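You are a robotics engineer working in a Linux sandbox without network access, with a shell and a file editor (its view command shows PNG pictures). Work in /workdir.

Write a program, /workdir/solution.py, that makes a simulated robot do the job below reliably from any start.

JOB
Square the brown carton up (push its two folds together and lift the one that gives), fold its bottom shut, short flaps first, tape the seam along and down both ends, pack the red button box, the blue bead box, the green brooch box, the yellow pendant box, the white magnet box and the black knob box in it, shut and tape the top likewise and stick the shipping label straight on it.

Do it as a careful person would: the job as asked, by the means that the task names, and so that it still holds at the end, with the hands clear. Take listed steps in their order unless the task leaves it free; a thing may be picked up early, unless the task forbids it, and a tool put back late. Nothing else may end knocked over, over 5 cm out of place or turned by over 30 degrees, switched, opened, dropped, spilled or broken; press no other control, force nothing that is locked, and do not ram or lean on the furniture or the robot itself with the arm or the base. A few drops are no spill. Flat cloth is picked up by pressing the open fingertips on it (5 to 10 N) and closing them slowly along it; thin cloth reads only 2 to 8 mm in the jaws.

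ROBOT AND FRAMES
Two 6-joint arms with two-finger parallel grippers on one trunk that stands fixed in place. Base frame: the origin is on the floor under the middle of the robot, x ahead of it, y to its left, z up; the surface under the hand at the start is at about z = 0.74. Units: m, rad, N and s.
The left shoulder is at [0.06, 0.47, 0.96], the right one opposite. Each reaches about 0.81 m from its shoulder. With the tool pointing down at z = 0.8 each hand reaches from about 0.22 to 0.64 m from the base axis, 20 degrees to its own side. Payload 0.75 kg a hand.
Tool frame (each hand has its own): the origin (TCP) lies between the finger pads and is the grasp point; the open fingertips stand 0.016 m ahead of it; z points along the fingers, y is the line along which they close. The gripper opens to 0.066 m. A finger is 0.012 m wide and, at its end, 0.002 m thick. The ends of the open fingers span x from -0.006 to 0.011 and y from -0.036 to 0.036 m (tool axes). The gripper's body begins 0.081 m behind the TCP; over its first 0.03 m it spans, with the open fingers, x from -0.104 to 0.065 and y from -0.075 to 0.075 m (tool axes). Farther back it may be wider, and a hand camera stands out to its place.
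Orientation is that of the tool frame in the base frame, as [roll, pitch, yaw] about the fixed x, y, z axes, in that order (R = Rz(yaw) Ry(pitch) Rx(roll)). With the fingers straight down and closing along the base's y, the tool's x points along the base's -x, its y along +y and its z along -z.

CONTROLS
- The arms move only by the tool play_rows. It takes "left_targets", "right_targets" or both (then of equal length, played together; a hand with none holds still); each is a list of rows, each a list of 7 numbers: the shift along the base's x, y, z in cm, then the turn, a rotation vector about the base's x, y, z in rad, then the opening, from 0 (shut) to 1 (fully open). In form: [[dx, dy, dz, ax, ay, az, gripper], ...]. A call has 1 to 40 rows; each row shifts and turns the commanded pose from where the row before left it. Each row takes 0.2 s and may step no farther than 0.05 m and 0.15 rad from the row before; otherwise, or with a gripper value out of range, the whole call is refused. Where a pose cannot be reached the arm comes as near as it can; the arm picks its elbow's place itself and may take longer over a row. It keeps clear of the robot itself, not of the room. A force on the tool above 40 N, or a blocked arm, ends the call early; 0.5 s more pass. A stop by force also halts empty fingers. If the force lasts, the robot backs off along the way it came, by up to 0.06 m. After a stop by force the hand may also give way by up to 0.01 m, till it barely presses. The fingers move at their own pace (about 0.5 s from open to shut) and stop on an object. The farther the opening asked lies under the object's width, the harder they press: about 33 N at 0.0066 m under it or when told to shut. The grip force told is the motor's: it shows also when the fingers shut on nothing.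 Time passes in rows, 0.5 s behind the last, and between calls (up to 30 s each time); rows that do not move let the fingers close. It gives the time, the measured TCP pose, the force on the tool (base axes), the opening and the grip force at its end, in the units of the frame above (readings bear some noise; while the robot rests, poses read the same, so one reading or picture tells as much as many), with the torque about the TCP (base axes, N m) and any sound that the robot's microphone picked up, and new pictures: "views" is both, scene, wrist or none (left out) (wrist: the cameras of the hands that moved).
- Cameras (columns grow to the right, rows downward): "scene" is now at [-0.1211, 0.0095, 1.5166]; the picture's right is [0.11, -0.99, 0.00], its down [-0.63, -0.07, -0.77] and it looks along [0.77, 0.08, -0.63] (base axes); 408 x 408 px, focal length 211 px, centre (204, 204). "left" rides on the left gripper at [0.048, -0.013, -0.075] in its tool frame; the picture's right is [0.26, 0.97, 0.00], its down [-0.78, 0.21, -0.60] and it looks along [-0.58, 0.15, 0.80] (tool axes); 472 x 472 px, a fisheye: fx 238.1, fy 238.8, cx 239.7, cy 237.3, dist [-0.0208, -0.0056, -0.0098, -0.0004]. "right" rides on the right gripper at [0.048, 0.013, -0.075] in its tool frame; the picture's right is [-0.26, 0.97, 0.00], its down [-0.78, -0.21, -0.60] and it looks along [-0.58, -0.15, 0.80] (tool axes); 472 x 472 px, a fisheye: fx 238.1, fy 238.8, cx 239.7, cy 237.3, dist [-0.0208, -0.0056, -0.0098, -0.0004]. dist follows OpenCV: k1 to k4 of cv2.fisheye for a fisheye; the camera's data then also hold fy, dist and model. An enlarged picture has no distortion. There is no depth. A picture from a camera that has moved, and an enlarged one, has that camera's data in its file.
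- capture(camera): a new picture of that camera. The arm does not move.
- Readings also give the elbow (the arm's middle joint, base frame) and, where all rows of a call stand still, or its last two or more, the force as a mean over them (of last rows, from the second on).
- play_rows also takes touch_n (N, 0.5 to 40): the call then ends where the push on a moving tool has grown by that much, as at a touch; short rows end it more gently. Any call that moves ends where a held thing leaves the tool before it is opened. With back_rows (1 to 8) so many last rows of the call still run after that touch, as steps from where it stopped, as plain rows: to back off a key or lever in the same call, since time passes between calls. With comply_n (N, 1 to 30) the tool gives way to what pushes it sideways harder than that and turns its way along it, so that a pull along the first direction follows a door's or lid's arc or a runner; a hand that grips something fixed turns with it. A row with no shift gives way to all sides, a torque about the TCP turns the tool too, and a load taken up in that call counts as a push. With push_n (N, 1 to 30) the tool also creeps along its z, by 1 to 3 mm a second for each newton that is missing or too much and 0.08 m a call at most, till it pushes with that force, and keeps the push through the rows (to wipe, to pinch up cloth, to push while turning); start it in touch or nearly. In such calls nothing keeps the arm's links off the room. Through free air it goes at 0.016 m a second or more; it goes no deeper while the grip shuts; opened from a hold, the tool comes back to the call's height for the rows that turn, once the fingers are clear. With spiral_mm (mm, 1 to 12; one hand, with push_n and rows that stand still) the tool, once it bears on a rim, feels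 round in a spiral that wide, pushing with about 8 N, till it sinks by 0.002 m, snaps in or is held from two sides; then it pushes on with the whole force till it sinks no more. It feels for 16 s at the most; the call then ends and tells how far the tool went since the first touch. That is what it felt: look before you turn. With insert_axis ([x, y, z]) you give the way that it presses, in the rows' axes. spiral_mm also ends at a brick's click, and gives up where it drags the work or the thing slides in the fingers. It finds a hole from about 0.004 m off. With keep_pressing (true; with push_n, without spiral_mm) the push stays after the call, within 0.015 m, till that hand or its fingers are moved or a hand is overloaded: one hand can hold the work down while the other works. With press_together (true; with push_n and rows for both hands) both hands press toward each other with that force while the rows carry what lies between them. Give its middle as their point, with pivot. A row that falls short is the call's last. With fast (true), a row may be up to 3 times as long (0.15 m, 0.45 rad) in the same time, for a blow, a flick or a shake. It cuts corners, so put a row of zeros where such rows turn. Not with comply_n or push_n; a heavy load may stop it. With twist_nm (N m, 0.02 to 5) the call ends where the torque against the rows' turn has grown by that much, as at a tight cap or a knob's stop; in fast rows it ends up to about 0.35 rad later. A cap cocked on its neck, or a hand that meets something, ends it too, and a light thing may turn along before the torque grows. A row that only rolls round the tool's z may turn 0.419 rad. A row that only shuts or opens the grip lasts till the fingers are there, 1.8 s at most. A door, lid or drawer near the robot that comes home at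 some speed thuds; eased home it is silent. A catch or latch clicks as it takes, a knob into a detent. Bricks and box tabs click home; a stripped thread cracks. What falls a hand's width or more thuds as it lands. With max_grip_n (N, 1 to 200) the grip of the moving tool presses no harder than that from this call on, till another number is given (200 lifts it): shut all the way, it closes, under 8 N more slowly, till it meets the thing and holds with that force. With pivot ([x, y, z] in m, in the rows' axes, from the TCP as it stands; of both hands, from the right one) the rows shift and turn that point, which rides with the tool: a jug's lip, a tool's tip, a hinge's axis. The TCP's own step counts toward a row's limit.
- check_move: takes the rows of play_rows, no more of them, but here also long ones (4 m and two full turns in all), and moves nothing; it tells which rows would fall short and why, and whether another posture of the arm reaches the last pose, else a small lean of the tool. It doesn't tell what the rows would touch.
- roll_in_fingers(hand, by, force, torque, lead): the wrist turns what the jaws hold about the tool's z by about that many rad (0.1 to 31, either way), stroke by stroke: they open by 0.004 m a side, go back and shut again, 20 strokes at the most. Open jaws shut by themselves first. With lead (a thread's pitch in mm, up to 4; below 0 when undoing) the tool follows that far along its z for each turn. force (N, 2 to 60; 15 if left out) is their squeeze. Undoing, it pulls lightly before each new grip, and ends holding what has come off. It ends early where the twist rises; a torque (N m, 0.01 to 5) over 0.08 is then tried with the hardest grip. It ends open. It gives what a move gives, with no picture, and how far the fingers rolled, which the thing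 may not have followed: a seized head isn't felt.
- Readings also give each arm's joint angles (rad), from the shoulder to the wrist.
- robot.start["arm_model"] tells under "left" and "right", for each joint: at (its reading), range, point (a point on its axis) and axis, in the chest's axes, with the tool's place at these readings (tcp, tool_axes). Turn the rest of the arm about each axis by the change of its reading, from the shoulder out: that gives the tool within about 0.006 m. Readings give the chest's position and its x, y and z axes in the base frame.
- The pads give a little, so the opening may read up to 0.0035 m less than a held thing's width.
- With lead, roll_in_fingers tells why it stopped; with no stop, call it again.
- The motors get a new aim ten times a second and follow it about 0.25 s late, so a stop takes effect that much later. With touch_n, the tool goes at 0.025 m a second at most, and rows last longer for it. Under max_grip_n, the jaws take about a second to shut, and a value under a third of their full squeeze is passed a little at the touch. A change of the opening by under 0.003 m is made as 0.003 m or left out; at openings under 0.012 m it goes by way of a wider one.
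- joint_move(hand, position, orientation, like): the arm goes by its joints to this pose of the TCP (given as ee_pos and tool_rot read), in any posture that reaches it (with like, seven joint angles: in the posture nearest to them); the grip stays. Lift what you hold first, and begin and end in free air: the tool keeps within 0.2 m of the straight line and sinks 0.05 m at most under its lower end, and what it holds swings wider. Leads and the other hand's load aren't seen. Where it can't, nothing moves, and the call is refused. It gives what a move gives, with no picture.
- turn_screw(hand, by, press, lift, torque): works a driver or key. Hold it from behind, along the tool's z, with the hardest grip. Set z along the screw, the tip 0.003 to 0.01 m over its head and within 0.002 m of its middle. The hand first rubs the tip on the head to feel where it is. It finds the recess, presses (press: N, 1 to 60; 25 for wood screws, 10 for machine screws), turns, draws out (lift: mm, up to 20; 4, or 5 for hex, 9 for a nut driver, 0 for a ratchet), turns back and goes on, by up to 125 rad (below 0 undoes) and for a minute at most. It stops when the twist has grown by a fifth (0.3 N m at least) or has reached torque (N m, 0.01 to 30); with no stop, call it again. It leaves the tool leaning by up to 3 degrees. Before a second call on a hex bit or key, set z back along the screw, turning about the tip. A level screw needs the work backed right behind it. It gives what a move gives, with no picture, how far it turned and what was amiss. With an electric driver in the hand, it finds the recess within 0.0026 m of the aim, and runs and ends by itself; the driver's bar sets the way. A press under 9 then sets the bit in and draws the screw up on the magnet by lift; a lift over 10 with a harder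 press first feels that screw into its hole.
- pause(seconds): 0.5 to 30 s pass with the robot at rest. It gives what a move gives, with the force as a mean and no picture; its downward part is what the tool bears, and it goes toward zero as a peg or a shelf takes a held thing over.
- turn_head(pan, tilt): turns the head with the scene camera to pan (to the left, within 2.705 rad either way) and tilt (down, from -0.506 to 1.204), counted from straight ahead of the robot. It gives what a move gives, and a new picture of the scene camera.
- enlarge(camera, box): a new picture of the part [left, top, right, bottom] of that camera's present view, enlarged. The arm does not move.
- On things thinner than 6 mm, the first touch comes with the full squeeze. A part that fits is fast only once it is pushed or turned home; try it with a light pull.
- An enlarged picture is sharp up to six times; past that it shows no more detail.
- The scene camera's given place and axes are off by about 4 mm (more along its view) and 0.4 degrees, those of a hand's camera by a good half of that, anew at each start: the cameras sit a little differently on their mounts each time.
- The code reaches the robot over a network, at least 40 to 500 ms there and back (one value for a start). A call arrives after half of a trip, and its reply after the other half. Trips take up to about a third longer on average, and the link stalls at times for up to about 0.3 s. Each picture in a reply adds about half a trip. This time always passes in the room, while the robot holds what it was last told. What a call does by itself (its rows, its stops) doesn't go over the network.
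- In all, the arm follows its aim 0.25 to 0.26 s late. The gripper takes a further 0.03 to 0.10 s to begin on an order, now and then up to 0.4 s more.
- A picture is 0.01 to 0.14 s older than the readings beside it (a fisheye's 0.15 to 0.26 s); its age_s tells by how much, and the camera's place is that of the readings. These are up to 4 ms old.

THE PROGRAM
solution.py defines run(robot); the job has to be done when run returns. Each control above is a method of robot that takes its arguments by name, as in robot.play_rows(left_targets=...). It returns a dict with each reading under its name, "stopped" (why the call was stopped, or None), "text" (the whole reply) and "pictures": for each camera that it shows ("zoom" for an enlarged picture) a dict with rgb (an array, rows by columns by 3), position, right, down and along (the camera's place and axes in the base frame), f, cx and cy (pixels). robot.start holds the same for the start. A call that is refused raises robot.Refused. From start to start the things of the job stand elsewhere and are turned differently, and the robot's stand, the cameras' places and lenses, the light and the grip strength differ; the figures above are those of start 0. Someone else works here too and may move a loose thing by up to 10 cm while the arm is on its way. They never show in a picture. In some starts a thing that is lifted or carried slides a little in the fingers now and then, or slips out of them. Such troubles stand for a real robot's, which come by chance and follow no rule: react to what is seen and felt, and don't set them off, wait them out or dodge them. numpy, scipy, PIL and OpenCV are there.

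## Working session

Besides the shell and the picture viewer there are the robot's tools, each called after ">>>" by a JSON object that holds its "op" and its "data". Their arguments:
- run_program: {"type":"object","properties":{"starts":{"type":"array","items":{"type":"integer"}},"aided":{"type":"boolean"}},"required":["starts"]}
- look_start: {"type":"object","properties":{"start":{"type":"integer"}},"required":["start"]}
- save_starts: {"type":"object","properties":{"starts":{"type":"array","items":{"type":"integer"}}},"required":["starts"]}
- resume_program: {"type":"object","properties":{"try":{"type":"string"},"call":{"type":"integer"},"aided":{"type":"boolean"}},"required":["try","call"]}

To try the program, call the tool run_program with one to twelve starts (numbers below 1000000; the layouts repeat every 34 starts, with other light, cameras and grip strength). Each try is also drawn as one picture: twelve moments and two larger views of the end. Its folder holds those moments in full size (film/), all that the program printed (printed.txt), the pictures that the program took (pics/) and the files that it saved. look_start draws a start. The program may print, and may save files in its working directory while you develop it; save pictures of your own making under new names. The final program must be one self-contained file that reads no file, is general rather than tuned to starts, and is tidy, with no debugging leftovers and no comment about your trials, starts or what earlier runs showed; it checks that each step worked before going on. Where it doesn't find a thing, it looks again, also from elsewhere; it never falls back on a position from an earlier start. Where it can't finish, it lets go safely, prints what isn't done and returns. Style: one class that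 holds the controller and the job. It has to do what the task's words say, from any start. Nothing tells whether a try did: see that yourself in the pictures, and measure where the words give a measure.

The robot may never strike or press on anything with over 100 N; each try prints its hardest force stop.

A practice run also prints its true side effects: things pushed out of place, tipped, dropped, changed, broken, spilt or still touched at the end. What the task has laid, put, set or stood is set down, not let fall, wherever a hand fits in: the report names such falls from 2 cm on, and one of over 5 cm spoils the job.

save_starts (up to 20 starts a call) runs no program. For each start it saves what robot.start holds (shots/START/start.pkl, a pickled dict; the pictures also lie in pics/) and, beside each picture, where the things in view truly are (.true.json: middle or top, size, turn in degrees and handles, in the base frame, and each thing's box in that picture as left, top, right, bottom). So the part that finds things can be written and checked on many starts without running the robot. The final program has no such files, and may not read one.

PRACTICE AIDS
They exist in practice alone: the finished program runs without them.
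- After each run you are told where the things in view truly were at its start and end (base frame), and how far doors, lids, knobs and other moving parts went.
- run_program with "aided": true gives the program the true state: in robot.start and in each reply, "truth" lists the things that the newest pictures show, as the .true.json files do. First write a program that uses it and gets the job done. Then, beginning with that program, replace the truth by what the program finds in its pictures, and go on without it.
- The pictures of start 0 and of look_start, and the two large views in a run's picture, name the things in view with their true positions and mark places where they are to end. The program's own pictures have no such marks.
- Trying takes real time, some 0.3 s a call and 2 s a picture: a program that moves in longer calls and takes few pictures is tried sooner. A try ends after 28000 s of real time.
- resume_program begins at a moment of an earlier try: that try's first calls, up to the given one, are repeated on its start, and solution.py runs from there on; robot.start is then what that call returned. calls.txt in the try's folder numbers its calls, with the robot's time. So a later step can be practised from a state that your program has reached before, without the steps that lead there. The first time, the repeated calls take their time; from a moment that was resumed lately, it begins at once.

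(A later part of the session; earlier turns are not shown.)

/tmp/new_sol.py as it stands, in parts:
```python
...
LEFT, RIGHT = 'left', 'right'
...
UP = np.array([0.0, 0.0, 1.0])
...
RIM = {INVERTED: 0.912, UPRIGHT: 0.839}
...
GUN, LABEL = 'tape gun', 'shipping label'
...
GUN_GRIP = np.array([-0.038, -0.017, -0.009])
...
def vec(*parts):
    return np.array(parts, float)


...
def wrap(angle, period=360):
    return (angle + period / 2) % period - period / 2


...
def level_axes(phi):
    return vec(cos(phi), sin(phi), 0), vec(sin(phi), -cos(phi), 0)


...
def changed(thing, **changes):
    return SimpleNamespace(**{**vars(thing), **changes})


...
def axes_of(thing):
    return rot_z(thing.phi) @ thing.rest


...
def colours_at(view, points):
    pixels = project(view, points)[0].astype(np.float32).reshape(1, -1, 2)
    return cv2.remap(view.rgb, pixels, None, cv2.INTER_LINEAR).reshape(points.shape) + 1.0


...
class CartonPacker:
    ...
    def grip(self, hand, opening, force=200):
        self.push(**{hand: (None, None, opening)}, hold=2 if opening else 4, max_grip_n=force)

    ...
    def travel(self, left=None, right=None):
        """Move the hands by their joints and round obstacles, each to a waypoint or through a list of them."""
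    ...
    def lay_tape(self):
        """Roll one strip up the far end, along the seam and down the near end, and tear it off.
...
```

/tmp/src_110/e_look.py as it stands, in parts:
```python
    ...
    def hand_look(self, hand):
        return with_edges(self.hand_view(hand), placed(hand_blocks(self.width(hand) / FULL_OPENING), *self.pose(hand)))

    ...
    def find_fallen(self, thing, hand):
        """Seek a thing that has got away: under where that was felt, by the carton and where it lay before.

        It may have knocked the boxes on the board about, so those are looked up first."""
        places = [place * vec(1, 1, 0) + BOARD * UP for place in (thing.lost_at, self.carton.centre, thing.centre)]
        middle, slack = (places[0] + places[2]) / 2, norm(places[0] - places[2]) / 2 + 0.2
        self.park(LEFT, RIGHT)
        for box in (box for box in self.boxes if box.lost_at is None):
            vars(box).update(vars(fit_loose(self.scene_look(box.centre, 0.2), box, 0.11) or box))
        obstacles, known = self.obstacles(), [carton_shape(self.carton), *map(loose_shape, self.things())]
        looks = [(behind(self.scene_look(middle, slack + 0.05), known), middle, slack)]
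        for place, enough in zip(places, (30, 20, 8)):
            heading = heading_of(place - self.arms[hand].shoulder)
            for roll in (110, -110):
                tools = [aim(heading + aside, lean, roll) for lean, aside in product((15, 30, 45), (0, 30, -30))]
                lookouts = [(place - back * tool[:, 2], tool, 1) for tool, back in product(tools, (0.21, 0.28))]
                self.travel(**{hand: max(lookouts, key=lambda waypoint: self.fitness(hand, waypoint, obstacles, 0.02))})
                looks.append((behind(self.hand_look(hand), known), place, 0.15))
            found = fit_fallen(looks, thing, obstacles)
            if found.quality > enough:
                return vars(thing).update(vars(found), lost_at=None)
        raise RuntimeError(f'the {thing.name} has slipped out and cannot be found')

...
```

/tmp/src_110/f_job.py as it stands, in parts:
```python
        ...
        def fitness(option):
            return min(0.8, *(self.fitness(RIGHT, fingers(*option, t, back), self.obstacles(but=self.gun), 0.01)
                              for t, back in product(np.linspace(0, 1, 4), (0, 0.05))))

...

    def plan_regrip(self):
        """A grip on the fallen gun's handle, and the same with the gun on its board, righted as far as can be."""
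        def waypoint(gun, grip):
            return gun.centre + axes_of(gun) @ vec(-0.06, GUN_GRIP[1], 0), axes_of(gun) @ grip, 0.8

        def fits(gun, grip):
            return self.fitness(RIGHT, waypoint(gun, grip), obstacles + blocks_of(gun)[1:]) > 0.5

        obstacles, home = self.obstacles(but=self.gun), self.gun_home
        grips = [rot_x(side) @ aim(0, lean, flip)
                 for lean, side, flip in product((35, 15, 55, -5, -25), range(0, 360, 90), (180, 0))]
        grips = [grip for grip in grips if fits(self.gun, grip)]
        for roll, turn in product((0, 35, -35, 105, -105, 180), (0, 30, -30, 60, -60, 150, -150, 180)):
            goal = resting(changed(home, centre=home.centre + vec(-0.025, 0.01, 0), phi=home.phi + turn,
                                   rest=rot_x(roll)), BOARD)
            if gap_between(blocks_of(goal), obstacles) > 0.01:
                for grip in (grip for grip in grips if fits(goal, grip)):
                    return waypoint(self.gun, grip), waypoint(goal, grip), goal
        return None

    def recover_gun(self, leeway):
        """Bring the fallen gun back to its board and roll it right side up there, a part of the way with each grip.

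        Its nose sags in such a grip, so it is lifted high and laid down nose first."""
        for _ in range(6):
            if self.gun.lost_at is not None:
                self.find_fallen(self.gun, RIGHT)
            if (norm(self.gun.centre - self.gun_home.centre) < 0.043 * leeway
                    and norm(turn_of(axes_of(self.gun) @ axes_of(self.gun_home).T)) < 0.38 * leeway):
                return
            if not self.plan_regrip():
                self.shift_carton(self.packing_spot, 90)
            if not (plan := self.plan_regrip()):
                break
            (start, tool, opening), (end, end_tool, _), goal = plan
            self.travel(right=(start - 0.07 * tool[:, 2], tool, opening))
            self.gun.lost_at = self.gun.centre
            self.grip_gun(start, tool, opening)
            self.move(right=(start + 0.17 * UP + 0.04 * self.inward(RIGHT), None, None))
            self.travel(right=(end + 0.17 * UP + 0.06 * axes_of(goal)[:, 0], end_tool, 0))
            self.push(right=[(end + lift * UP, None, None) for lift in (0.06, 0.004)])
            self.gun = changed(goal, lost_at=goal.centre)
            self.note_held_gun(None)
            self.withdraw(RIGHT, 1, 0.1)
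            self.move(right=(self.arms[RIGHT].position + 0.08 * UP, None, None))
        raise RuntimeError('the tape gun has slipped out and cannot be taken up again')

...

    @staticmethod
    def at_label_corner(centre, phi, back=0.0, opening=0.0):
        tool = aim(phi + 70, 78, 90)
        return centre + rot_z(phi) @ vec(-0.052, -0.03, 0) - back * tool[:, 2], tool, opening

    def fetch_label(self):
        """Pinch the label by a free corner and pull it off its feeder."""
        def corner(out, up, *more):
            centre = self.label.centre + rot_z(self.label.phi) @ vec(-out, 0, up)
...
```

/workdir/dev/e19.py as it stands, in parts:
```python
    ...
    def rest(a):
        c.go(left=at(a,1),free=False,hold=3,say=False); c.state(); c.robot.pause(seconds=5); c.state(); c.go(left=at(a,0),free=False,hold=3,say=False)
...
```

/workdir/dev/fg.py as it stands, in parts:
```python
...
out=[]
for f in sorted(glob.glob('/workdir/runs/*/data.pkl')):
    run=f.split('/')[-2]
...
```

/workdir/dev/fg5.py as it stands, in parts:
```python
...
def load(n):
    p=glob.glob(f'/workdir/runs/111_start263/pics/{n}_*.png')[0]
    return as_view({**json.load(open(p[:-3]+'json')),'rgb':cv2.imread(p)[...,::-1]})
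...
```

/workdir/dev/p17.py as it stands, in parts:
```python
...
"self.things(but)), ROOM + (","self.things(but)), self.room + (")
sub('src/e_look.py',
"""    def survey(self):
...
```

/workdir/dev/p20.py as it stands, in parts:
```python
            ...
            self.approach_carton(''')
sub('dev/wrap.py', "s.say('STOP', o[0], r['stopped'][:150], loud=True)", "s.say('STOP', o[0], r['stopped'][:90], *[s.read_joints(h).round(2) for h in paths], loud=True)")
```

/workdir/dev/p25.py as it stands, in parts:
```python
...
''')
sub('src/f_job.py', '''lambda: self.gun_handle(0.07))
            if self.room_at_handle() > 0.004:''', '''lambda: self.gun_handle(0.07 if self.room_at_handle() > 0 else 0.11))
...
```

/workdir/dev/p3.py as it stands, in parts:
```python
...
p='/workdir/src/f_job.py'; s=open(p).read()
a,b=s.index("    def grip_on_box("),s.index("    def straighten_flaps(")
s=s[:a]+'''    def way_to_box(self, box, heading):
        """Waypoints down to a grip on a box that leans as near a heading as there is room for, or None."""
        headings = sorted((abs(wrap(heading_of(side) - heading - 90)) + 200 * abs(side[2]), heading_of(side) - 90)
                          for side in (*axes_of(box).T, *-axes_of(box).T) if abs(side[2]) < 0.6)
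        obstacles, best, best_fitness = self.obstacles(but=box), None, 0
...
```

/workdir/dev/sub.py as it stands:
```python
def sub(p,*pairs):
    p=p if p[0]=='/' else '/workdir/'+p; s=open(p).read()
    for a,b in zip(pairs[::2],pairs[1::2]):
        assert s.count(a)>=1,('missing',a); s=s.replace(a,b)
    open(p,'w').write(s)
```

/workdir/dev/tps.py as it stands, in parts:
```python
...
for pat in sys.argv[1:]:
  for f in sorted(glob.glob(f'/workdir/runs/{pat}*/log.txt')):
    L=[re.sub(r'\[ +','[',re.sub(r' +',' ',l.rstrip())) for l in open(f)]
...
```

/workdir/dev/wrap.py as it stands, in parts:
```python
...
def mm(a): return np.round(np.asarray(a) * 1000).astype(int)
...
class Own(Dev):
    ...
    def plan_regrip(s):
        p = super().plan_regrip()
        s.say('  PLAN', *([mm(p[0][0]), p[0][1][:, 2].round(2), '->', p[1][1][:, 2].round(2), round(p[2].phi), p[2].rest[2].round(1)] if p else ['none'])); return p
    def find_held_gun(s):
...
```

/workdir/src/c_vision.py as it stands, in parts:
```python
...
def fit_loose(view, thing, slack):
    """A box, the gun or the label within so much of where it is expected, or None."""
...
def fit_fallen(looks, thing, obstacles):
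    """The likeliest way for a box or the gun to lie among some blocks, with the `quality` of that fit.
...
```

```bash
cd /workdir && cat src/*.py > /tmp/new_sol.py && cat > dev/tl2.py <<'EOF'
import sys,glob,re,pickle,cv2,numpy as np
sys.path.insert(0,'/tmp'); from new_sol import *
def tail(e):
    c=e['prior']; v=changed(e['views'][0],rgb=cv2.imdecode(e['views'][0].rgb,1)); u,w=level_axes(c.phi)
    H=np.arange(-0.002,-0.07,-0.002)
    P=[[c.centre+0.109*u+a*w+(RIM[c.stance]+.003+h)*UP for a in (-.055,.055,-.006,0,.006)] for h in H]
    col=colours_at(v,np.array(P)); b=col[...,2]/col[...,0]; r=b[:,2:].mean(1)/b[:,:2].mean(1)
    return ''.join('#' if x<.82 else '.' for x in r)
for pat in sys.argv[1:]:
  for f in sorted(glob.glob(f'/workdir/runs/{pat}*/log.txt')):
    try: D={round(e['t']):e for e in pickle.load(open(f.replace('log.txt','data.pkl'),'rb')) if e['kind']=='tape'}
    except Exception: continue
    L=[re.sub(r'\[ +','[',re.sub(r' +',' ',l.rstrip())) for l in open(f)]
    cur=[];held=''
    for l in L:
        m=re.search(r'HELD (\S+) \[(\S+) (\S+) (\S+)\] beta (\S+)',l)
        if m: held=f'G{float(m[1]):.0f} {m[2]},{m[4]},b{float(m[5]):.0f}'; cur=[]
        m=re.search(r'LOOK lay_tape.*err\[(\S+) (\S+)\]',l)
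        if m and not cur: held+=f' e{-0.875*int(m[1])+0.485*int(m[2]):+.0f}'
        m=re.search(r'/roll .* w(\S+) roller\[(\S+) (\S+) (\S+)\]',l)
        if m and int(m[2])>85: cur.append(f"{'P' if 'press' in l else ''}{m[2]},{m[4]},{float(m[1])-21.8:.1f}"+('S' if 'snap' in l else '')+'r'*l.count('rip'))
        if 'TAPE' in l:
            t=int(l.split()[0][1:]); e=D.get(t) or D.get(t-1) or D.get(t+1)
            print(f.split('/')[3].replace('_start',':'),e['prior'].stance[:3],tail(e),held,' '.join(cur))
EOF
python3 dev/tl2.py 103 104 106 107 108 109
```

```text
104:214 inv ###############################... G24 45,15,b31 e+2 P101,-6,2.1r P99,-5,2.7 P99,-5,2.7 99,-8,2.7 99,-25,2.7r
104:214 upr ################################## G24 38,18,b37 e+0 P102,-10,3.0r P97,-6,3.6 P94,2,4.2 93,2,4.6 92,-14,4.6
104:217 inv #####################............. G27 40,15,b31 e-2 P105,-8,2.9r 103,-18,2.9 102,-33,3.2
104:217 upr ################################## G28 36,14,b35 e+3 P107,-9,1.7r 105,-17,1.7r 105,-32,2.0r
104:221 inv ###############################... G27 41,9,b27 e-4 P104,-11,2.2r P102,-9,2.3 P99,-8,2.7 99,-9,2.8 99,-25,2.8r
104:221 upr ################################## G26 36,15,b38 e-1 P105,-11,2.0r 104,-19,2.0 104,-34,2.0r
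104:222 inv ##############################.... G33 41,13,b29 e+2 P109,-7,1.9r 107,-17,1.9 107,-34,2.1r
104:222 upr ################################## G33 36,14,b35 e+6 P109,-12,1.1r 108,-19,1.1r 107,-35,1.1r
104:223 inv ################################.. G33 39,11,b28 e-3 P108,-10,1.4r 107,-19,1.0r 107,-34,1.4r
104:223 upr ################################## G33 39,16,b36 e-4 P108,-12,1.4r 107,-18,1.4 107,-35,1.4r
104:225 inv ###############################... G29 41,10,b28 e-5 P104,-12,2.2r 103,-22,2.4r 103,-38,2.4
104:225 upr .################################# G29 38,15,b35 e-4 P106,-11,2.4r 105,-19,2.4 104,-36,2.4Srr
104:227 inv ###############################... G26 39,9,b27 e-6 P104,-7,1.9r 101,-17,2.2 101,-34,2.2r
104:227 upr .################################# G27 39,17,b37 e-3 P103,-13,2.2r P100,-11,2.5 P100,-10,2.5 100,-12,2.5 100,-29,2.5r
104:229 inv ##############################.... G32 38,8,b27 e-4 P108,-9,1.6r 107,-18,1.5 107,-34,1.5r
104:229 upr ################################## G33 42,21,b38 e-6 P105,-11,2.4r 104,-17,2.4r 104,-33,2.4
104:230 inv ###############################... G34 40,17,b31 e-3 P105,-11,1.6r 104,-22,1.6 104,-38,1.6r
104:230 upr ################################## G33 37,17,b38 e-5 P105,-9,2.3r 103,-15,2.3 103,-31,2.3
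104:231 inv .###############################.. G25 53,27,b33 e-2 P96,-5,3.2r P92,-1,4.1 P88,7,5.1r 87,10,5.6 87,-6,5.6
104:231 upr ################################## G25 39,17,b33 e-0 P103,-6,2.2r P100,-2,2.7 P100,-2,2.7 100,-6,2.9 100,-23,2.9r
104:232 inv ##############################.... G21 41,15,b32 e+0 P104,-7,2.0r 102,-17,2.3 102,-33,2.3r
104:232 upr ################################## G20 40,21,b39 e-0 P104,-8,2.0r 103,-20,2.0 103,-36,2.0Srr
104:233 inv ###############################... G33 40,12,b29 e-3 P106,-5,1.5r 104,-16,1.7r 104,-32,1.7r
104:233 upr ################################## G33 37,15,b36 e-3 P106,-12,2.2r 104,-20,2.2 104,-35,2.2
106:141 inv ###############################... G33 41,10,b26 e-0 P105,-9,1.3r 104,-18,1.3 104,-34,1.3r
106:141 upr ################################## G33 37,13,b36 e-5 P109,-10,1.9r 108,-18,1.9 108,-34,1.9
106:171 inv ###############################... G24 42,15,b28 e-5 P100,-6,2.0r P97,-1,2.7 P96,0,2.7 96,-3,3.0 96,-19,3.0r
106:171 upr ################################## G24 40,21,b40 e-4 P104,-9,2.0r 104,-14,2.0 104,-30,2.0r
106:175 inv ###############################... G33 40,9,b24 e-2 P104,-11,1.6r 103,-19,1.6 102,-35,1.6r
106:175 upr .################################# G33 38,13,b33 e-4 P107,-15,1.9r 105,-19,1.9 105,-36,1.9Srr
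106:239 inv ###############################... G21 52,24,b31 e-6 P98,-5,2.1r P95,1,3.2 P93,5,3.6 92,0,3.8 92,-15,3.8r
106:239 upr ################################## G21 37,25,b48 e-1 P103,-8,1.9r P102,-6,1.9 102,-15,1.9 102,-30,1.9r
106:240 inv ###############################... G33 39,11,b30 e-6 P109,-10,1.3r 108,-19,1.3 107,-35,1.3r
106:240 upr ################################## G33 36,13,b36 e-6 P109,-12,1.3r 108,-19,1.3 107,-35,1.3r
106:243 inv ##############################.... G24 43,19,b37 e-1 P100,-10,2.3r P96,-2,3.0 P94,1,3.6 92,0,3.9 92,-15,3.9r
106:243 upr ################################## G24 38,14,b32 e-4 P104,-11,3.0r 104,-18,3.0 104,-34,3.0Srr
107:171 inv ###############################... G24 40,15,b33 e-3 P101,-4,2.3r P98,0,2.7 P97,0,2.7 96,-2,2.7 96,-17,2.7r
107:214 inv ###############################... G24 41,14,b31 e+4 P102,-8,2.4r P99,-8,2.4 P98,-6,2.7 98,-9,2.7 98,-24,2.7r
107:217 inv ###############################... G28 41,14,b30 e-2 P104,-12,2.7r 103,-19,2.7 102,-35,2.7r
107:222 inv ###############################... G33 38,11,b30 e+4 P110,-9,1.3r 109,-19,1.3r 109,-34,1.3r
107:224 inv ##############################.... G31 39,10,b28 e-5 P106,-8,2.6r 105,-20,2.4r 105,-35,2.6
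107:226 inv ###############################... G33 39,9,b27 e-4 P110,-12,1.2r 109,-21,1.4 108,-37,1.4r
107:227 inv ###############################... G27 41,12,b28 e-5 P104,-7,1.9r P101,-6,2.2 P98,-7,2.5 98,-9,2.8 97,-23,2.8r
107:231 inv ###############################... G25 43,16,b31 e-1 P99,-7,2.2r P96,-1,2.9 P94,2,3.4 93,2,3.4 94,-14,3.4r
107:232 inv ###############################... G21 45,16,b32 e+1 P99,-7,2.3r P96,-1,3.0 P96,0,3.4 95,-4,3.4 95,-20,3.4r
107:243 inv ###############################... G24 44,14,b32 e-4 P102,-11,2.6r P97,-8,3.3r P94,-2,4.3 94,-2,4.3r 93,-15,4.3
108:214 inv ###############################... G24 43,14,b30 e+1 P100,-4,2.7r P97,-3,3.3 P97,-2,3.6 96,-3,3.6 95,-19,3.6r
108:214 upr ################################## G24 41,18,b37 e-1 P105,-12,2.1r 104,-17,2.1 104,-34,2.1Srr
108:217 inv ##############################.... G27 42,12,b27 e-6 P102,-11,3.9r P97,-7,4.6r P95,-4,4.8 94,-4,5.1 93,-19,5.1
108:217 upr ################################## G28 37,15,b35 e+3 P104,-9,2.2r 103,-15,2.2 103,-32,2.2r
108:222 inv ###############################... G33 40,17,b36 e+6 P109,-9,1.1r 106,-20,1.3r 106,-36,1.6r
108:222 upr ################################## G33 33,12,b36 e+6 P108,-13,1.1r 106,-19,1.1 106,-35,1.1r
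108:224 inv ##############################.... G31 38,12,b30 e+3 P107,-10,1.6r 106,-19,1.6 106,-35,1.6r
108:224 upr ################################## G31 36,14,b36 e+6 P105,-10,1.6r 104,-18,1.6 103,-34,1.6r
108:227 inv #.#############################... G27 41,13,b29 e-7 P103,-7,2.2r P100,-4,2.8 P99,-5,2.8 99,-9,2.8 99,-24,2.8r
108:227 upr .################################# G27 37,19,b43 e-3 P105,-11,1.9r 105,-23,1.9 105,-35,1.9Srr
108:231 inv ##############################.... G25 48,16,b27 e-0 P100,-10,2.4r P95,-3,3.4 P92,2,4.1 90,0,4.4r 90,-15,4.4
108:231 upr ################################## G24 38,17,b36 e-0 P104,-7,2.2r 103,-22,2.4r 103,-36,2.4Sr
108:232 inv ##############################.... G20 47,21,b39 e+0 P102,-7,2.0r P100,-9,2.7 P98,-8,3.0 97,-8,3.4 97,-22,3.4r
108:232 upr ################################## G21 37,19,b43 e+1 P105,-9,2.0r 105,-19,2.3 105,-34,2.3r
108:243 inv ###############################... G24 46,18,b37 e-4 P101,-8,2.6r P97,-5,3.3 P94,0,3.9 94,1,3.9 94,-14,3.9r
109:214 inv ###############################... G24 39,11,b29 e+1 P102,-8,2.4r P98,-5,3.0 P98,-5,3.0 97,-6,3.0 97,-22,3.0r
109:214 upr ################################## G24 39,19,b39 e-1 P105,-15,2.1r 105,-21,2.1 105,-39,2.1Srr
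109:217 inv ###############################... G28 43,13,b29 e-1 P105,-10,2.9r 103,-19,2.9r 102,-36,2.9
109:217 upr ################################## G28 36,14,b34 e+4 P106,-11,2.0r 105,-18,2.0 105,-35,2.0r
109:222 inv ###############################... G33 40,13,b31 e+5 P109,-9,1.1r 107,-19,1.1r 107,-34,1.1r
109:222 upr ################################## G33 36,13,b34 e+6 P108,-13,1.1r 107,-21,1.1r 107,-37,1.1r
109:224 inv ###############################... G31 37,10,b29 e+6 P107,-15,1.1r 105,-20,1.1 105,-35,1.1r
109:224 upr ################################## G31 38,16,b36 e-1 P107,-14,2.4r 104,-21,2.6 104,-38,2.6
109:231 inv ###############################... G25 44,14,b27 e+0 P99,-5,2.2r P97,-1,2.4 97,-5,2.4 97,-19,2.4r
109:231 upr ################################## G25 38,15,b32 e-0 P103,-9,2.2r P100,-4,2.7 P99,-3,2.7 99,-7,2.7 99,-20,2.7r
109:232 inv .................................. G21 41,17,b34 e+1 P102,-5,2.3 P98,0,3.4 P98,-1,3.4 98,-7,3.7 98,-21,3.7
109:232 inv ##############################.... G21 41,15,b33 e+1 P102,-6,2.3r P98,-5,2.7 P97,-2,3.0 96,-5,3.0 96,-21,3.0r
109:232 upr ################################## G21 45,19,b39 e+3 P99,-5,2.0r P96,1,2.3 P94,5,3.0 93,3,3.0 93,-13,3.0
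109:243 inv ###############################... G24 44,16,b33 e-3 P101,-9,3.0r P96,-4,3.6 P95,-2,3.9 95,-4,3.9r 95,-18,3.9
109:243 upr ################################## G24 37,13,b32 e-8 P104,-12,3.6r P102,-10,3.6 P102,-9,3.6 102,-10,3.6 101,-25,3.6
```

```bash
cd /workdir && sed -n 150,324p src/c_vision.py; cat dev/x3.py; cat dev/fg5.py; cat dev/fg6.py; cat dev/sub.py
```

```text
    top = box.centre + BOX_HALF[2] * UP
    spokes = np.array([level_axes(box.phi + angle)[0] for angle in range(45, 405, 15)])
    lid = np.median([colours_at(view, top + radius * spokes[::6]) for radius in (0.027, 0.029, 0.031)], (0, 1))
    white = np.percentile(colours_at(view, top + 0.018 * spokes), 70, 0)
    if white.min() < min(1.3 * np.median(view.rgb.min(2)), 200):
        return None
    misses = lid / white - list(BOXES.values())
    return list(BOXES)[norm(misses - 0.8 * misses.mean(1, keepdims=True)).argmin()]


def arc(radius, first=0, last=360):
    return radius * np.exp(1j * np.radians(np.linspace(first, last, 73)))


def gun_shape(origin, axes):
    """The handle and the rims of the roll, its hub and its cap; on the back a plate covers most of them."""
    plate = np.array([-78 - 45j, -78 + 10j, 28 + 10j, 103 - 56j, 97 - 68j, 40 - 56j, -78 - 45j]) / 1000
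    figures = ((0.024, arc(0.055)), (0.024, arc(0.037)), (0.03, arc(0.0145)),
               (-0.024, arc(0.055, -12, 170)), (-0.024, arc(0.037, 5, 165)), (-0.029, plate))
    return (placed([block((-0.148, -0.027, -0.014), (-0.023, -0.007, 0.014))], origin, axes),
            [(origin + axes @ (GUN_ROLL + height * UP), axes * (1, 1, np.sign(height)), line)
             for height, line in figures])


def loose_shape(thing):
    centre, axes = thing.centre, axes_of(thing)
    if thing.name == GUN:
        return gun_shape(centre, axes)
    if thing.name == LABEL:
        return [(centre, axes, LABEL_HALF)], []
    lid, tray = block((-0.026, -0.026, 0.003), BOX_HALF), block((-0.025, -0.025, -0.017), (0.025, 0.025, 0.008))
    sticker_shows = min(BOXES[thing.name]) < 0.9
    return placed([lid, tray], centre, axes), sticker_shows * [(centre + BOX_HALF[2] * axes[:, 2], axes, arc(0.0225))]


def good_fits(view, guesses, shape_of, slack, swing, step):
    """The thing where it fits best near each of the guesses, with the `quality` of that fit; best first."""
    def polished(thing):
        def moved(change):
            return changed(thing, centre=thing.centre + step / 2 * vec(*change[:2], 0), phi=thing.phi + 3 * change[2])

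        fit = moved(least(lambda change: -match(view, shape_of(moved(change)))[0], np.zeros(3), 1))
        return changed(fit, quality=match(view, shape_of(fit))[1])

    fits = [polished(next(likely_places(view, guess, shape_of, slack, swing, step))[1]) for guess in guesses]
    return sorted((fit for fit in fits if fit.quality > {GUN: 0.16, LABEL: 0.27}.get(fit.name, 0.15)),
                  key=lambda fit: -fit.quality)


def fit_loose(view, thing, slack):
    """A box, the gun or the label within so much of where it is expected, or None."""
    if slack < 0.03:
        return next(iter(good_fits(view, [thing], loose_shape, slack, 15, 0.002)), None)
    places = (place for _, place in likely_places(view, thing, loose_shape, slack, 45, 0.005)
              if place.centre[0] < thing.centre[0] + FARTHEST)
    fits = good_fits(view, islice(places, 16 if thing.name in BOXES else 4), loose_shape, 0.009, 15, 0.002)
    fits = [fit for i, fit in enumerate(fits) if all(norm(fit.centre - better.centre) > 0.045 for better in fits[:i])]
    return next((fit for fit in fits if fit.name not in BOXES or box_name(view, fit) == fit.name), None)


def ways_to_lie(thing):
    """The thing on each side that it can rest on, turned by quarters where that changes its look."""
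    rests = [np.eye(3), rot_x(180)]
    if thing.name == GUN:
        ways = product(rests + [rot_y(-21) @ rot_x(-90), rot_y(-7) @ rot_x(90)], range(0, 360, 90))
    else:
        ways = [*product(rests, [0]), *product([rot_x(90)], range(0, 360, 90))]
    return [resting(changed(thing, rest=rest, phi=phi), (TABLE + BOARD) / 2) for rest, phi in ways]


def fit_fallen(looks, thing, obstacles):
    """The likeliest way for a box or the gun to lie among some blocks, with the `quality` of that fit.

    Each look is a view with the place around which, and how far, to search it; all must agree."""
    def evidence(guess):
        buried = np.mean(distances(guess.centre + core @ axes_of(guess).T, obstacles) < 0.002)
        astray = max(0, min(norm(guess.centre - place) for _, place, _ in looks) - 0.15)
        return sum(match(view, loose_shape(guess))[0] for view, _, _ in looks) - 100 * (buried + astray)

    def at_best_height(guess, eye):
        ray = (eye - guess.centre) / (eye - guess.centre)[2]
        return max((changed(guess, centre=guess.centre + rise * ray) for rise in np.arange(-0.006, 0.045, 0.009)),
                   key=evidence)

    def polished(guess):
        def moved(change):
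            return changed(guess, centre=guess.centre + change[:3], phi=guess.phi + change[3],
                           rest=rot_x(change[4]) @ rot_y(change[5]) @ guess.rest)

        steps = np.repeat((0.004, 4 if thing.name == GUN else 9), 3)
        return moved(climb(lambda change: evidence(moved(change)), np.zeros(6), steps))

    core = skin([(centre, axes, half - 0.009) for centre, axes, half in blocks_of(loose(thing.name, 0 * UP))], 0.012)
    step, count = (0.008, 2) if thing.name == GUN else (0.005, 7)
    guesses = [at_best_height(guess, view.position)
               for view, place, slack in looks for way in ways_to_lie(changed(thing, centre=place))
               for _, guess in islice(likely_places(view, way, loose_shape, slack, 45, step), count)]
    best = polished(max(map(polished, sorted(guesses, key=evidence)[-10:]), key=evidence))
    return changed(best, quality=evidence(best))


def fit_held_gun(view, position, tool):
    """The gun's origin and axes in the frame of the hand, or None.

    The gun can slide and tilt between the jaws; its weight may also twist it a little for the time being."""
    def frame(gun, twist):
        axes = rot_z(gun.phi) @ jaws
        return gun.centre - axes @ (vec(0.013, 0, 0.024) + rot_z(twist) @ GUN_GRIP - GUN_GRIP), axes @ rot_z(twist)

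    jaws = rot_x(90)
    view = changed(view, position=(view.position - position) @ tool @ jaws, axes=(tool @ jaws).T @ view.axes)
    guesses = [SimpleNamespace(name=GUN, centre=rot_z(tilt) @ vec(0.053 + slid, -0.033, 0.017), phi=tilt, twist=twist)
               for tilt, (twist, slid) in product((22, 34, 46, 58), ((0, 0), (-3, 0), (0, 0.03)))]
    for fit in good_fits(view, guesses, lambda gun: gun_shape(*frame(gun, gun.twist)), 0.018, 6, 0.002):
        origin, axes = frame(fit, 0)
        return SimpleNamespace(origin=jaws @ origin, axes=jaws @ axes)
    return None


def fit_held_label(view, position, tool, phi):
    """How far the label, which droops from the corner that a hand holds, is turned from a heading."""
    def misfit(values):
        turn, roll, droop, bend, *shift_mm = values
        axes, half, strips = rot_z(phi + turn) @ rot_x(roll), LABEL_HALF / (3, 1, 1), []
        corner = position + axes @ vec(*shift_mm, 0) / 1000
        for own in (axes @ rot_y(droop + way * bend) for way in (-1, 0, 1)):
            strips.append((corner + own @ half, own, half))
            corner = corner + 2 * half[0] * own[:, 0]
        return -match(unprinted, (strips, []))[0]

    unprinted = with_edges(changed(view, rgb=cv2.morphologyEx(view.rgb, cv2.MORPH_CLOSE, np.ones((9, 9)))), [])
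    unprinted.screens = placed(hand_blocks(0), position, tool)
    guesses = sorted(product(range(-24, 25, 3), (-11, -19), (14, 17, 20), [9], (-7, -2), [-7]), key=misfit)
    return min((least(misfit, vec(*guess), 3) for guess in guesses[:6]), key=misfit)[0]


def carton_shape(carton):
    return carton_blocks(carton), []


def fit_carton(view, expected, slack, theta_slack, flap_slack):
    """The carton whose place, squareness and flaps fit best within so much of those expected.

    Its floor may be hidden by boxes. A spread flap shows little, so it takes more to count as moved."""
    def carton(values):
        return changed(expected, centre=vec(*values[:2], 0), phi=values[2], theta=values[3], flaps=list(values[4:]))

    def evidence(guess):
        contents = [(guess.centre + TABLE * UP, rot_z(guess.phi), vec(0.085, 0.063, 0.042))] * (guess.stance == UPRIGHT)
        return match(changed(view, screens=contents), carton_shape(guess))

    def score(values):
        changes = np.abs(values[3:] - (expected.theta, *expected.flaps))
        if (changes > (theta_slack, *[flap_slack] * 4)).any() or values[3] < 1.9:
            return -np.inf
        doubts = np.where(np.less(expected.flaps, -25), 0.25, 0.03)
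        return evidence(carton(values))[0] - doubts @ changes[1:]

    thetas = [expected.theta] + [theta for theta in range(2, 110, 7) if 5 < abs(theta - expected.theta) < theta_slack]
    swing, step = min(45, 400 * slack), np.clip(slack / 6, 0.004, 0.008)
    places = sorted((place for theta in thetas for place in islice(likely_places(
        view, changed(expected, theta=theta), carton_shape, slack, swing, step), 2)), key=lambda place: -place[0])
    fits = []
    for rough, place in places[:3]:
        if rough > 0.85 * places[0][0] or not fits:
            values = vec(*place.centre[:2], place.phi, place.theta, *place.flaps)
            values = climb(score, values, vec(0.003, 0.003, 1.5, 2 * (theta_slack > 0), 0, 0, 0, 0))
            if flap_slack:
                for flap, angle in enumerate(expected.flaps):
                    angles = np.arange(angle - flap_slack, min(angle + flap_slack, 92), 3)
                    values = max((values + (a - angle) * np.eye(8)[4 + flap] for a in angles), key=score)
                values = climb(score, values, vec(0.002, 0.002, 1, 2 * (theta_slack > 0), 3, 3, 3, 3))
            fits.append(values)
    found = carton(max(fits, key=score))
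    return changed(found, quality=evidence(found)[1])
class Slip(Own):
    """injects drops: BOXDROPS boxes, and the gun in each taping with the chances GUNDROP"""
    def survey(s):
        super().survey(); s.rng = np.random.default_rng(int(s.gun.centre[0] * 1e7) + SEED); s.arm_drops()
    def spread_flaps(s):
        super().spread_flaps()
        if s.rng.random() < SHOVE:
            s.say('SHOVE')
            with suppress(RuntimeError): s.shift_carton(s.packing_spot + vec(s.rng.uniform(0.03, 0.1), s.rng.uniform(-0.05, -0.0), 0), 90 + s.rng.uniform(-15, 15))
    def arm_drops(s):
        s.plan = {n: s.rng.uniform(1, 27) for n in s.rng.choice(list(BOXES), BOXDROPS, replace=False)}
        s.plan.update({st: s.rng.uniform(1, GUNROWS) for st, p in zip((INVERTED, UPRIGHT), GUNDROP) if s.rng.random() < p})
    def play(s, paths, touching=(), **k):
        h, key = (LEFT, s.held_box.name) if s.held_box else (RIGHT, s.carton.stance) if s.held_gun else (None, None)
        if h in paths and key in getattr(s, 'plan', {}) and not (h == RIGHT and touching):
            if s.plan[key] < len(paths[h]):
                n = int(s.plan.pop(key)) + 1; q = paths[h][n - 1][0]; s.say('SLIP', key, caller(), n, len(paths[h]))
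                Own.play(s, {h: paths[h][:n] + [(q, .95 if h == LEFT else .55)] * 4 + [(q, 0)] * 4}, SIDE, max_grip_n=200)
                raise RuntimeError('the held thing left the tool')
            s.plan[key] -= len(paths[h])
        super().play(paths, touching, **k)
SHOVE = globals().get('SHOVE', 0); SEED = globals().get('SEED', 0); GUNROWS = globals().get('GUNROWS', 70)
import sys,json,glob
sys.path.insert(0,'/workdir/dev')
from fg4 import *
import new_sol
def load(n):
    p=glob.glob(f'/workdir/runs/111_start263/pics/{n}_*.png')[0]
    return as_view({**json.load(open(p[:-3]+'json')),'rgb':cv2.imread(p)[...,::-1]})
if __name__=='__main__':
    new_sol.ways_to_lie=lambda th:[resting(changed(th,rest=rot_y(p)@rot_x(r),phi=phi),(TABLE+BOARD)/2) for r,p in ((180,0),(-150,-8),(-130,-12),(150,0),(130,0)) for phi in range(0,360,90)]
    ims=[]
    for n in (210,252,293,412):
        v=with_edges(load(n),[]); f=fit_fallen([(v,vec(.6,-.22,BOARD),.12)],changed(D[0]['prior']),D[0]['others'][:1])
        A=axes_of(f); print(n,f.centre.round(3),Rotation.from_matrix(A).as_euler('xyz',degrees=True).round(),round(f.quality),'low',skin(blocks_of(f))[:,2].min().round(3))
        im=v.rgb[...,::-1].copy(); im=cv2.resize(im,None,fx=3,fy=3,interpolation=cv2.INTER_CUBIC)
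        p,_=project(v,outline(loose_shape(f),v,3)[0])
        for q in (3*p+1).round().astype(int).tolist(): cv2.circle(im,q,1,(0,255,0),-1)
        c=(3*project(v,f.centre)[0]).astype(int); c=np.clip(c,270,1224-270); ims.append(im[c[1]-200:c[1]+200,c[0]-270:c[0]+270])
    cv2.imwrite('v.png',np.vstack([np.hstack(ims[:2]),np.hstack(ims[2:])]))
import sys,pickle,time
sys.path.insert(0,'/tmp')
from new_sol import *
np.set_printoptions(precision=2,suppress=True)
def packer(run='109_start214',k=6):
    s=CartonPacker.__new__(CartonPacker); vars(s).update(pickle.load(open(f'/workdir/runs/{run}/state{k}.pkl','rb')))
    s.carton=changed(s.carton,centre=s.spot,phi=151); s.gun_home=changed(s.gun); return s
if __name__=='__main__':
    s=packer(); h=s.gun_home; print(h.centre,s.spot)
    cases=[(.685,-.211,165,180),(.68,-.283,141,180),(.656,-.335,112,180),(.625,-.33,87,180)]+[(x,y,p,r) for (x,y),r,p in product(((.42,-.25),(.58,-.2)),(180,90,-90),(0,60,120,180,240,300))]
    for x,y,phi,r in cases:
        rest={180:rot_x(180),90:rot_y(-7)@rot_x(90),-90:rot_y(-21)@rot_x(-90)}[r]
        s.gun=resting(changed(h,centre=vec(x,y,0),phi=phi,rest=rest),.746); t=time.time(); p=s.plan_regrip()
        print(x,y,phi,r,'->',p and (p[0][1][:,2],p[1][1][:,2],round(p[2].phi-h.phi),round(np.degrees(np.arctan2(p[2].rest[2,1],p[2].rest[2,2])))),round(time.time()-t,1))
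def sub(p,*pairs):
    p=p if p[0]=='/' else '/workdir/'+p; s=open(p).read()
    for a,b in zip(pairs[::2],pairs[1::2]):
        assert s.count(a)>=1,('missing',a); s=s.replace(a,b)
    open(p,'w').write(s)
```

```bash
cd /workdir/dev && cat > p27.py <<'EOF'
from sub import sub
sub('src/e_look.py','''middle, slack)]
        for place, enough''','''middle, slack)]
        if thing.name == GUN:
            places.insert(0, fit_fallen(looks, thing, obstacles).centre)
        for place, enough''')
sub('src/f_job.py','''    def plan_regrip(self):
        """A grip on the fallen gun's handle, and the same with the gun on its board, righted as far as can be."""
        def waypoint(gun, grip):
            return gun.centre + axes_of(gun) @ vec(-0.06, GUN_GRIP[1], 0), axes_of(gun) @ grip, 0.8

        def fits(gun, grip):
            return self.fitness(RIGHT, waypoint(gun, grip), obstacles''','''    @staticmethod
    def regripping(gun, grip, back=0.0):
        return gun.centre + axes_of(gun) @ (vec(-0.06, GUN_GRIP[1], 0) - back * grip[:, 2]), axes_of(gun) @ grip, 0.8

    def plan_regrip(self):
        """A grip on the fallen gun's handle, and the gun on its board, righted as far as that grip allows."""
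        def fits(gun, grip):
            return self.fitness(RIGHT, self.regripping(gun, grip), obstacles''',
'return waypoint(self.gun, grip), waypoint(goal, grip), goal','return grip, goal',
'''            (start, tool, opening), (end, end_tool, _), goal = plan
            self.travel(right=(start - 0.07 * tool[:, 2], tool, opening))
            self.gun.lost_at = self.gun.centre
''','''            grip, goal = plan
            self.travel(right=self.regripping(self.gun, grip, 0.07))
            self.gun = changed(fit_loose(self.hand_look(RIGHT), self.gun, 0.02) or self.gun, lost_at=self.gun.centre)
            (start, tool, opening), (end, end_tool, _) = (self.regripping(gun, grip) for gun in (self.gun, goal))
''')
sub('dev/wrap.py',"[mm(p[0][0]), p[0][1][:, 2].round(2), '->', p[1][1][:, 2].round(2), round(p[2].phi), p[2].rest[2].round(1)]","[s.regripping(s.gun, p[0])[1][:, 2].round(2), '->', s.regripping(p[1], p[0])[1][:, 2].round(2), round(p[1].phi), p[1].rest[2].round(1)]")
EOF
python3 p27.py; cd ..; cat runs/111_start258/pics/000_scene.json; python3 - <<'EOF'
import pickle
s=pickle.load(open('/workdir/runs/109_start232/state7.pkl','rb')); print(s['T']['red tape gun']); print([k for k in s['T']])
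EOF
for n in 256 258 260; do grep -c . runs/*start$n/calls.txt; done
```

```text
{"position": [-0.1235, -0.0066, 1.5109], "right": [-0.0794, -0.9968, 0.0], "down": [-0.6813, 0.0543, -0.73], "along": [0.7277, -0.058, -0.6835], "f": 177.9, "cx": 204.0, "cy": 204.0, "age_s": 0.126}{'name': 'red tape gun', 'centre': [0.498, -0.204, 1.072], 'size': [0.307, 0.125, 0.058], 'yaw': 64.0, 'tilt': 106, 'foot_top_z': [0.914, 1.229], 'handles': [[0.472, -0.217, 1.162]], 't': 614.8, 'n': 261}
['brown carton', 'red button box', 'inside', 'blue bead box', 'green brooch box', 'yellow pendant box', 'white magnet box', 'black knob box', 'shipping label', 'label feeder', 'order board', 'left bottom flap', 'front bottom flap', 'back bottom flap', 'left wall', 'red tape gun', 'back wall', 'tape board', 'left top flap', 'front top flap', 'right wall', 'right top flap', 'right bottom flap', 'back top flap']
773
787
586
```

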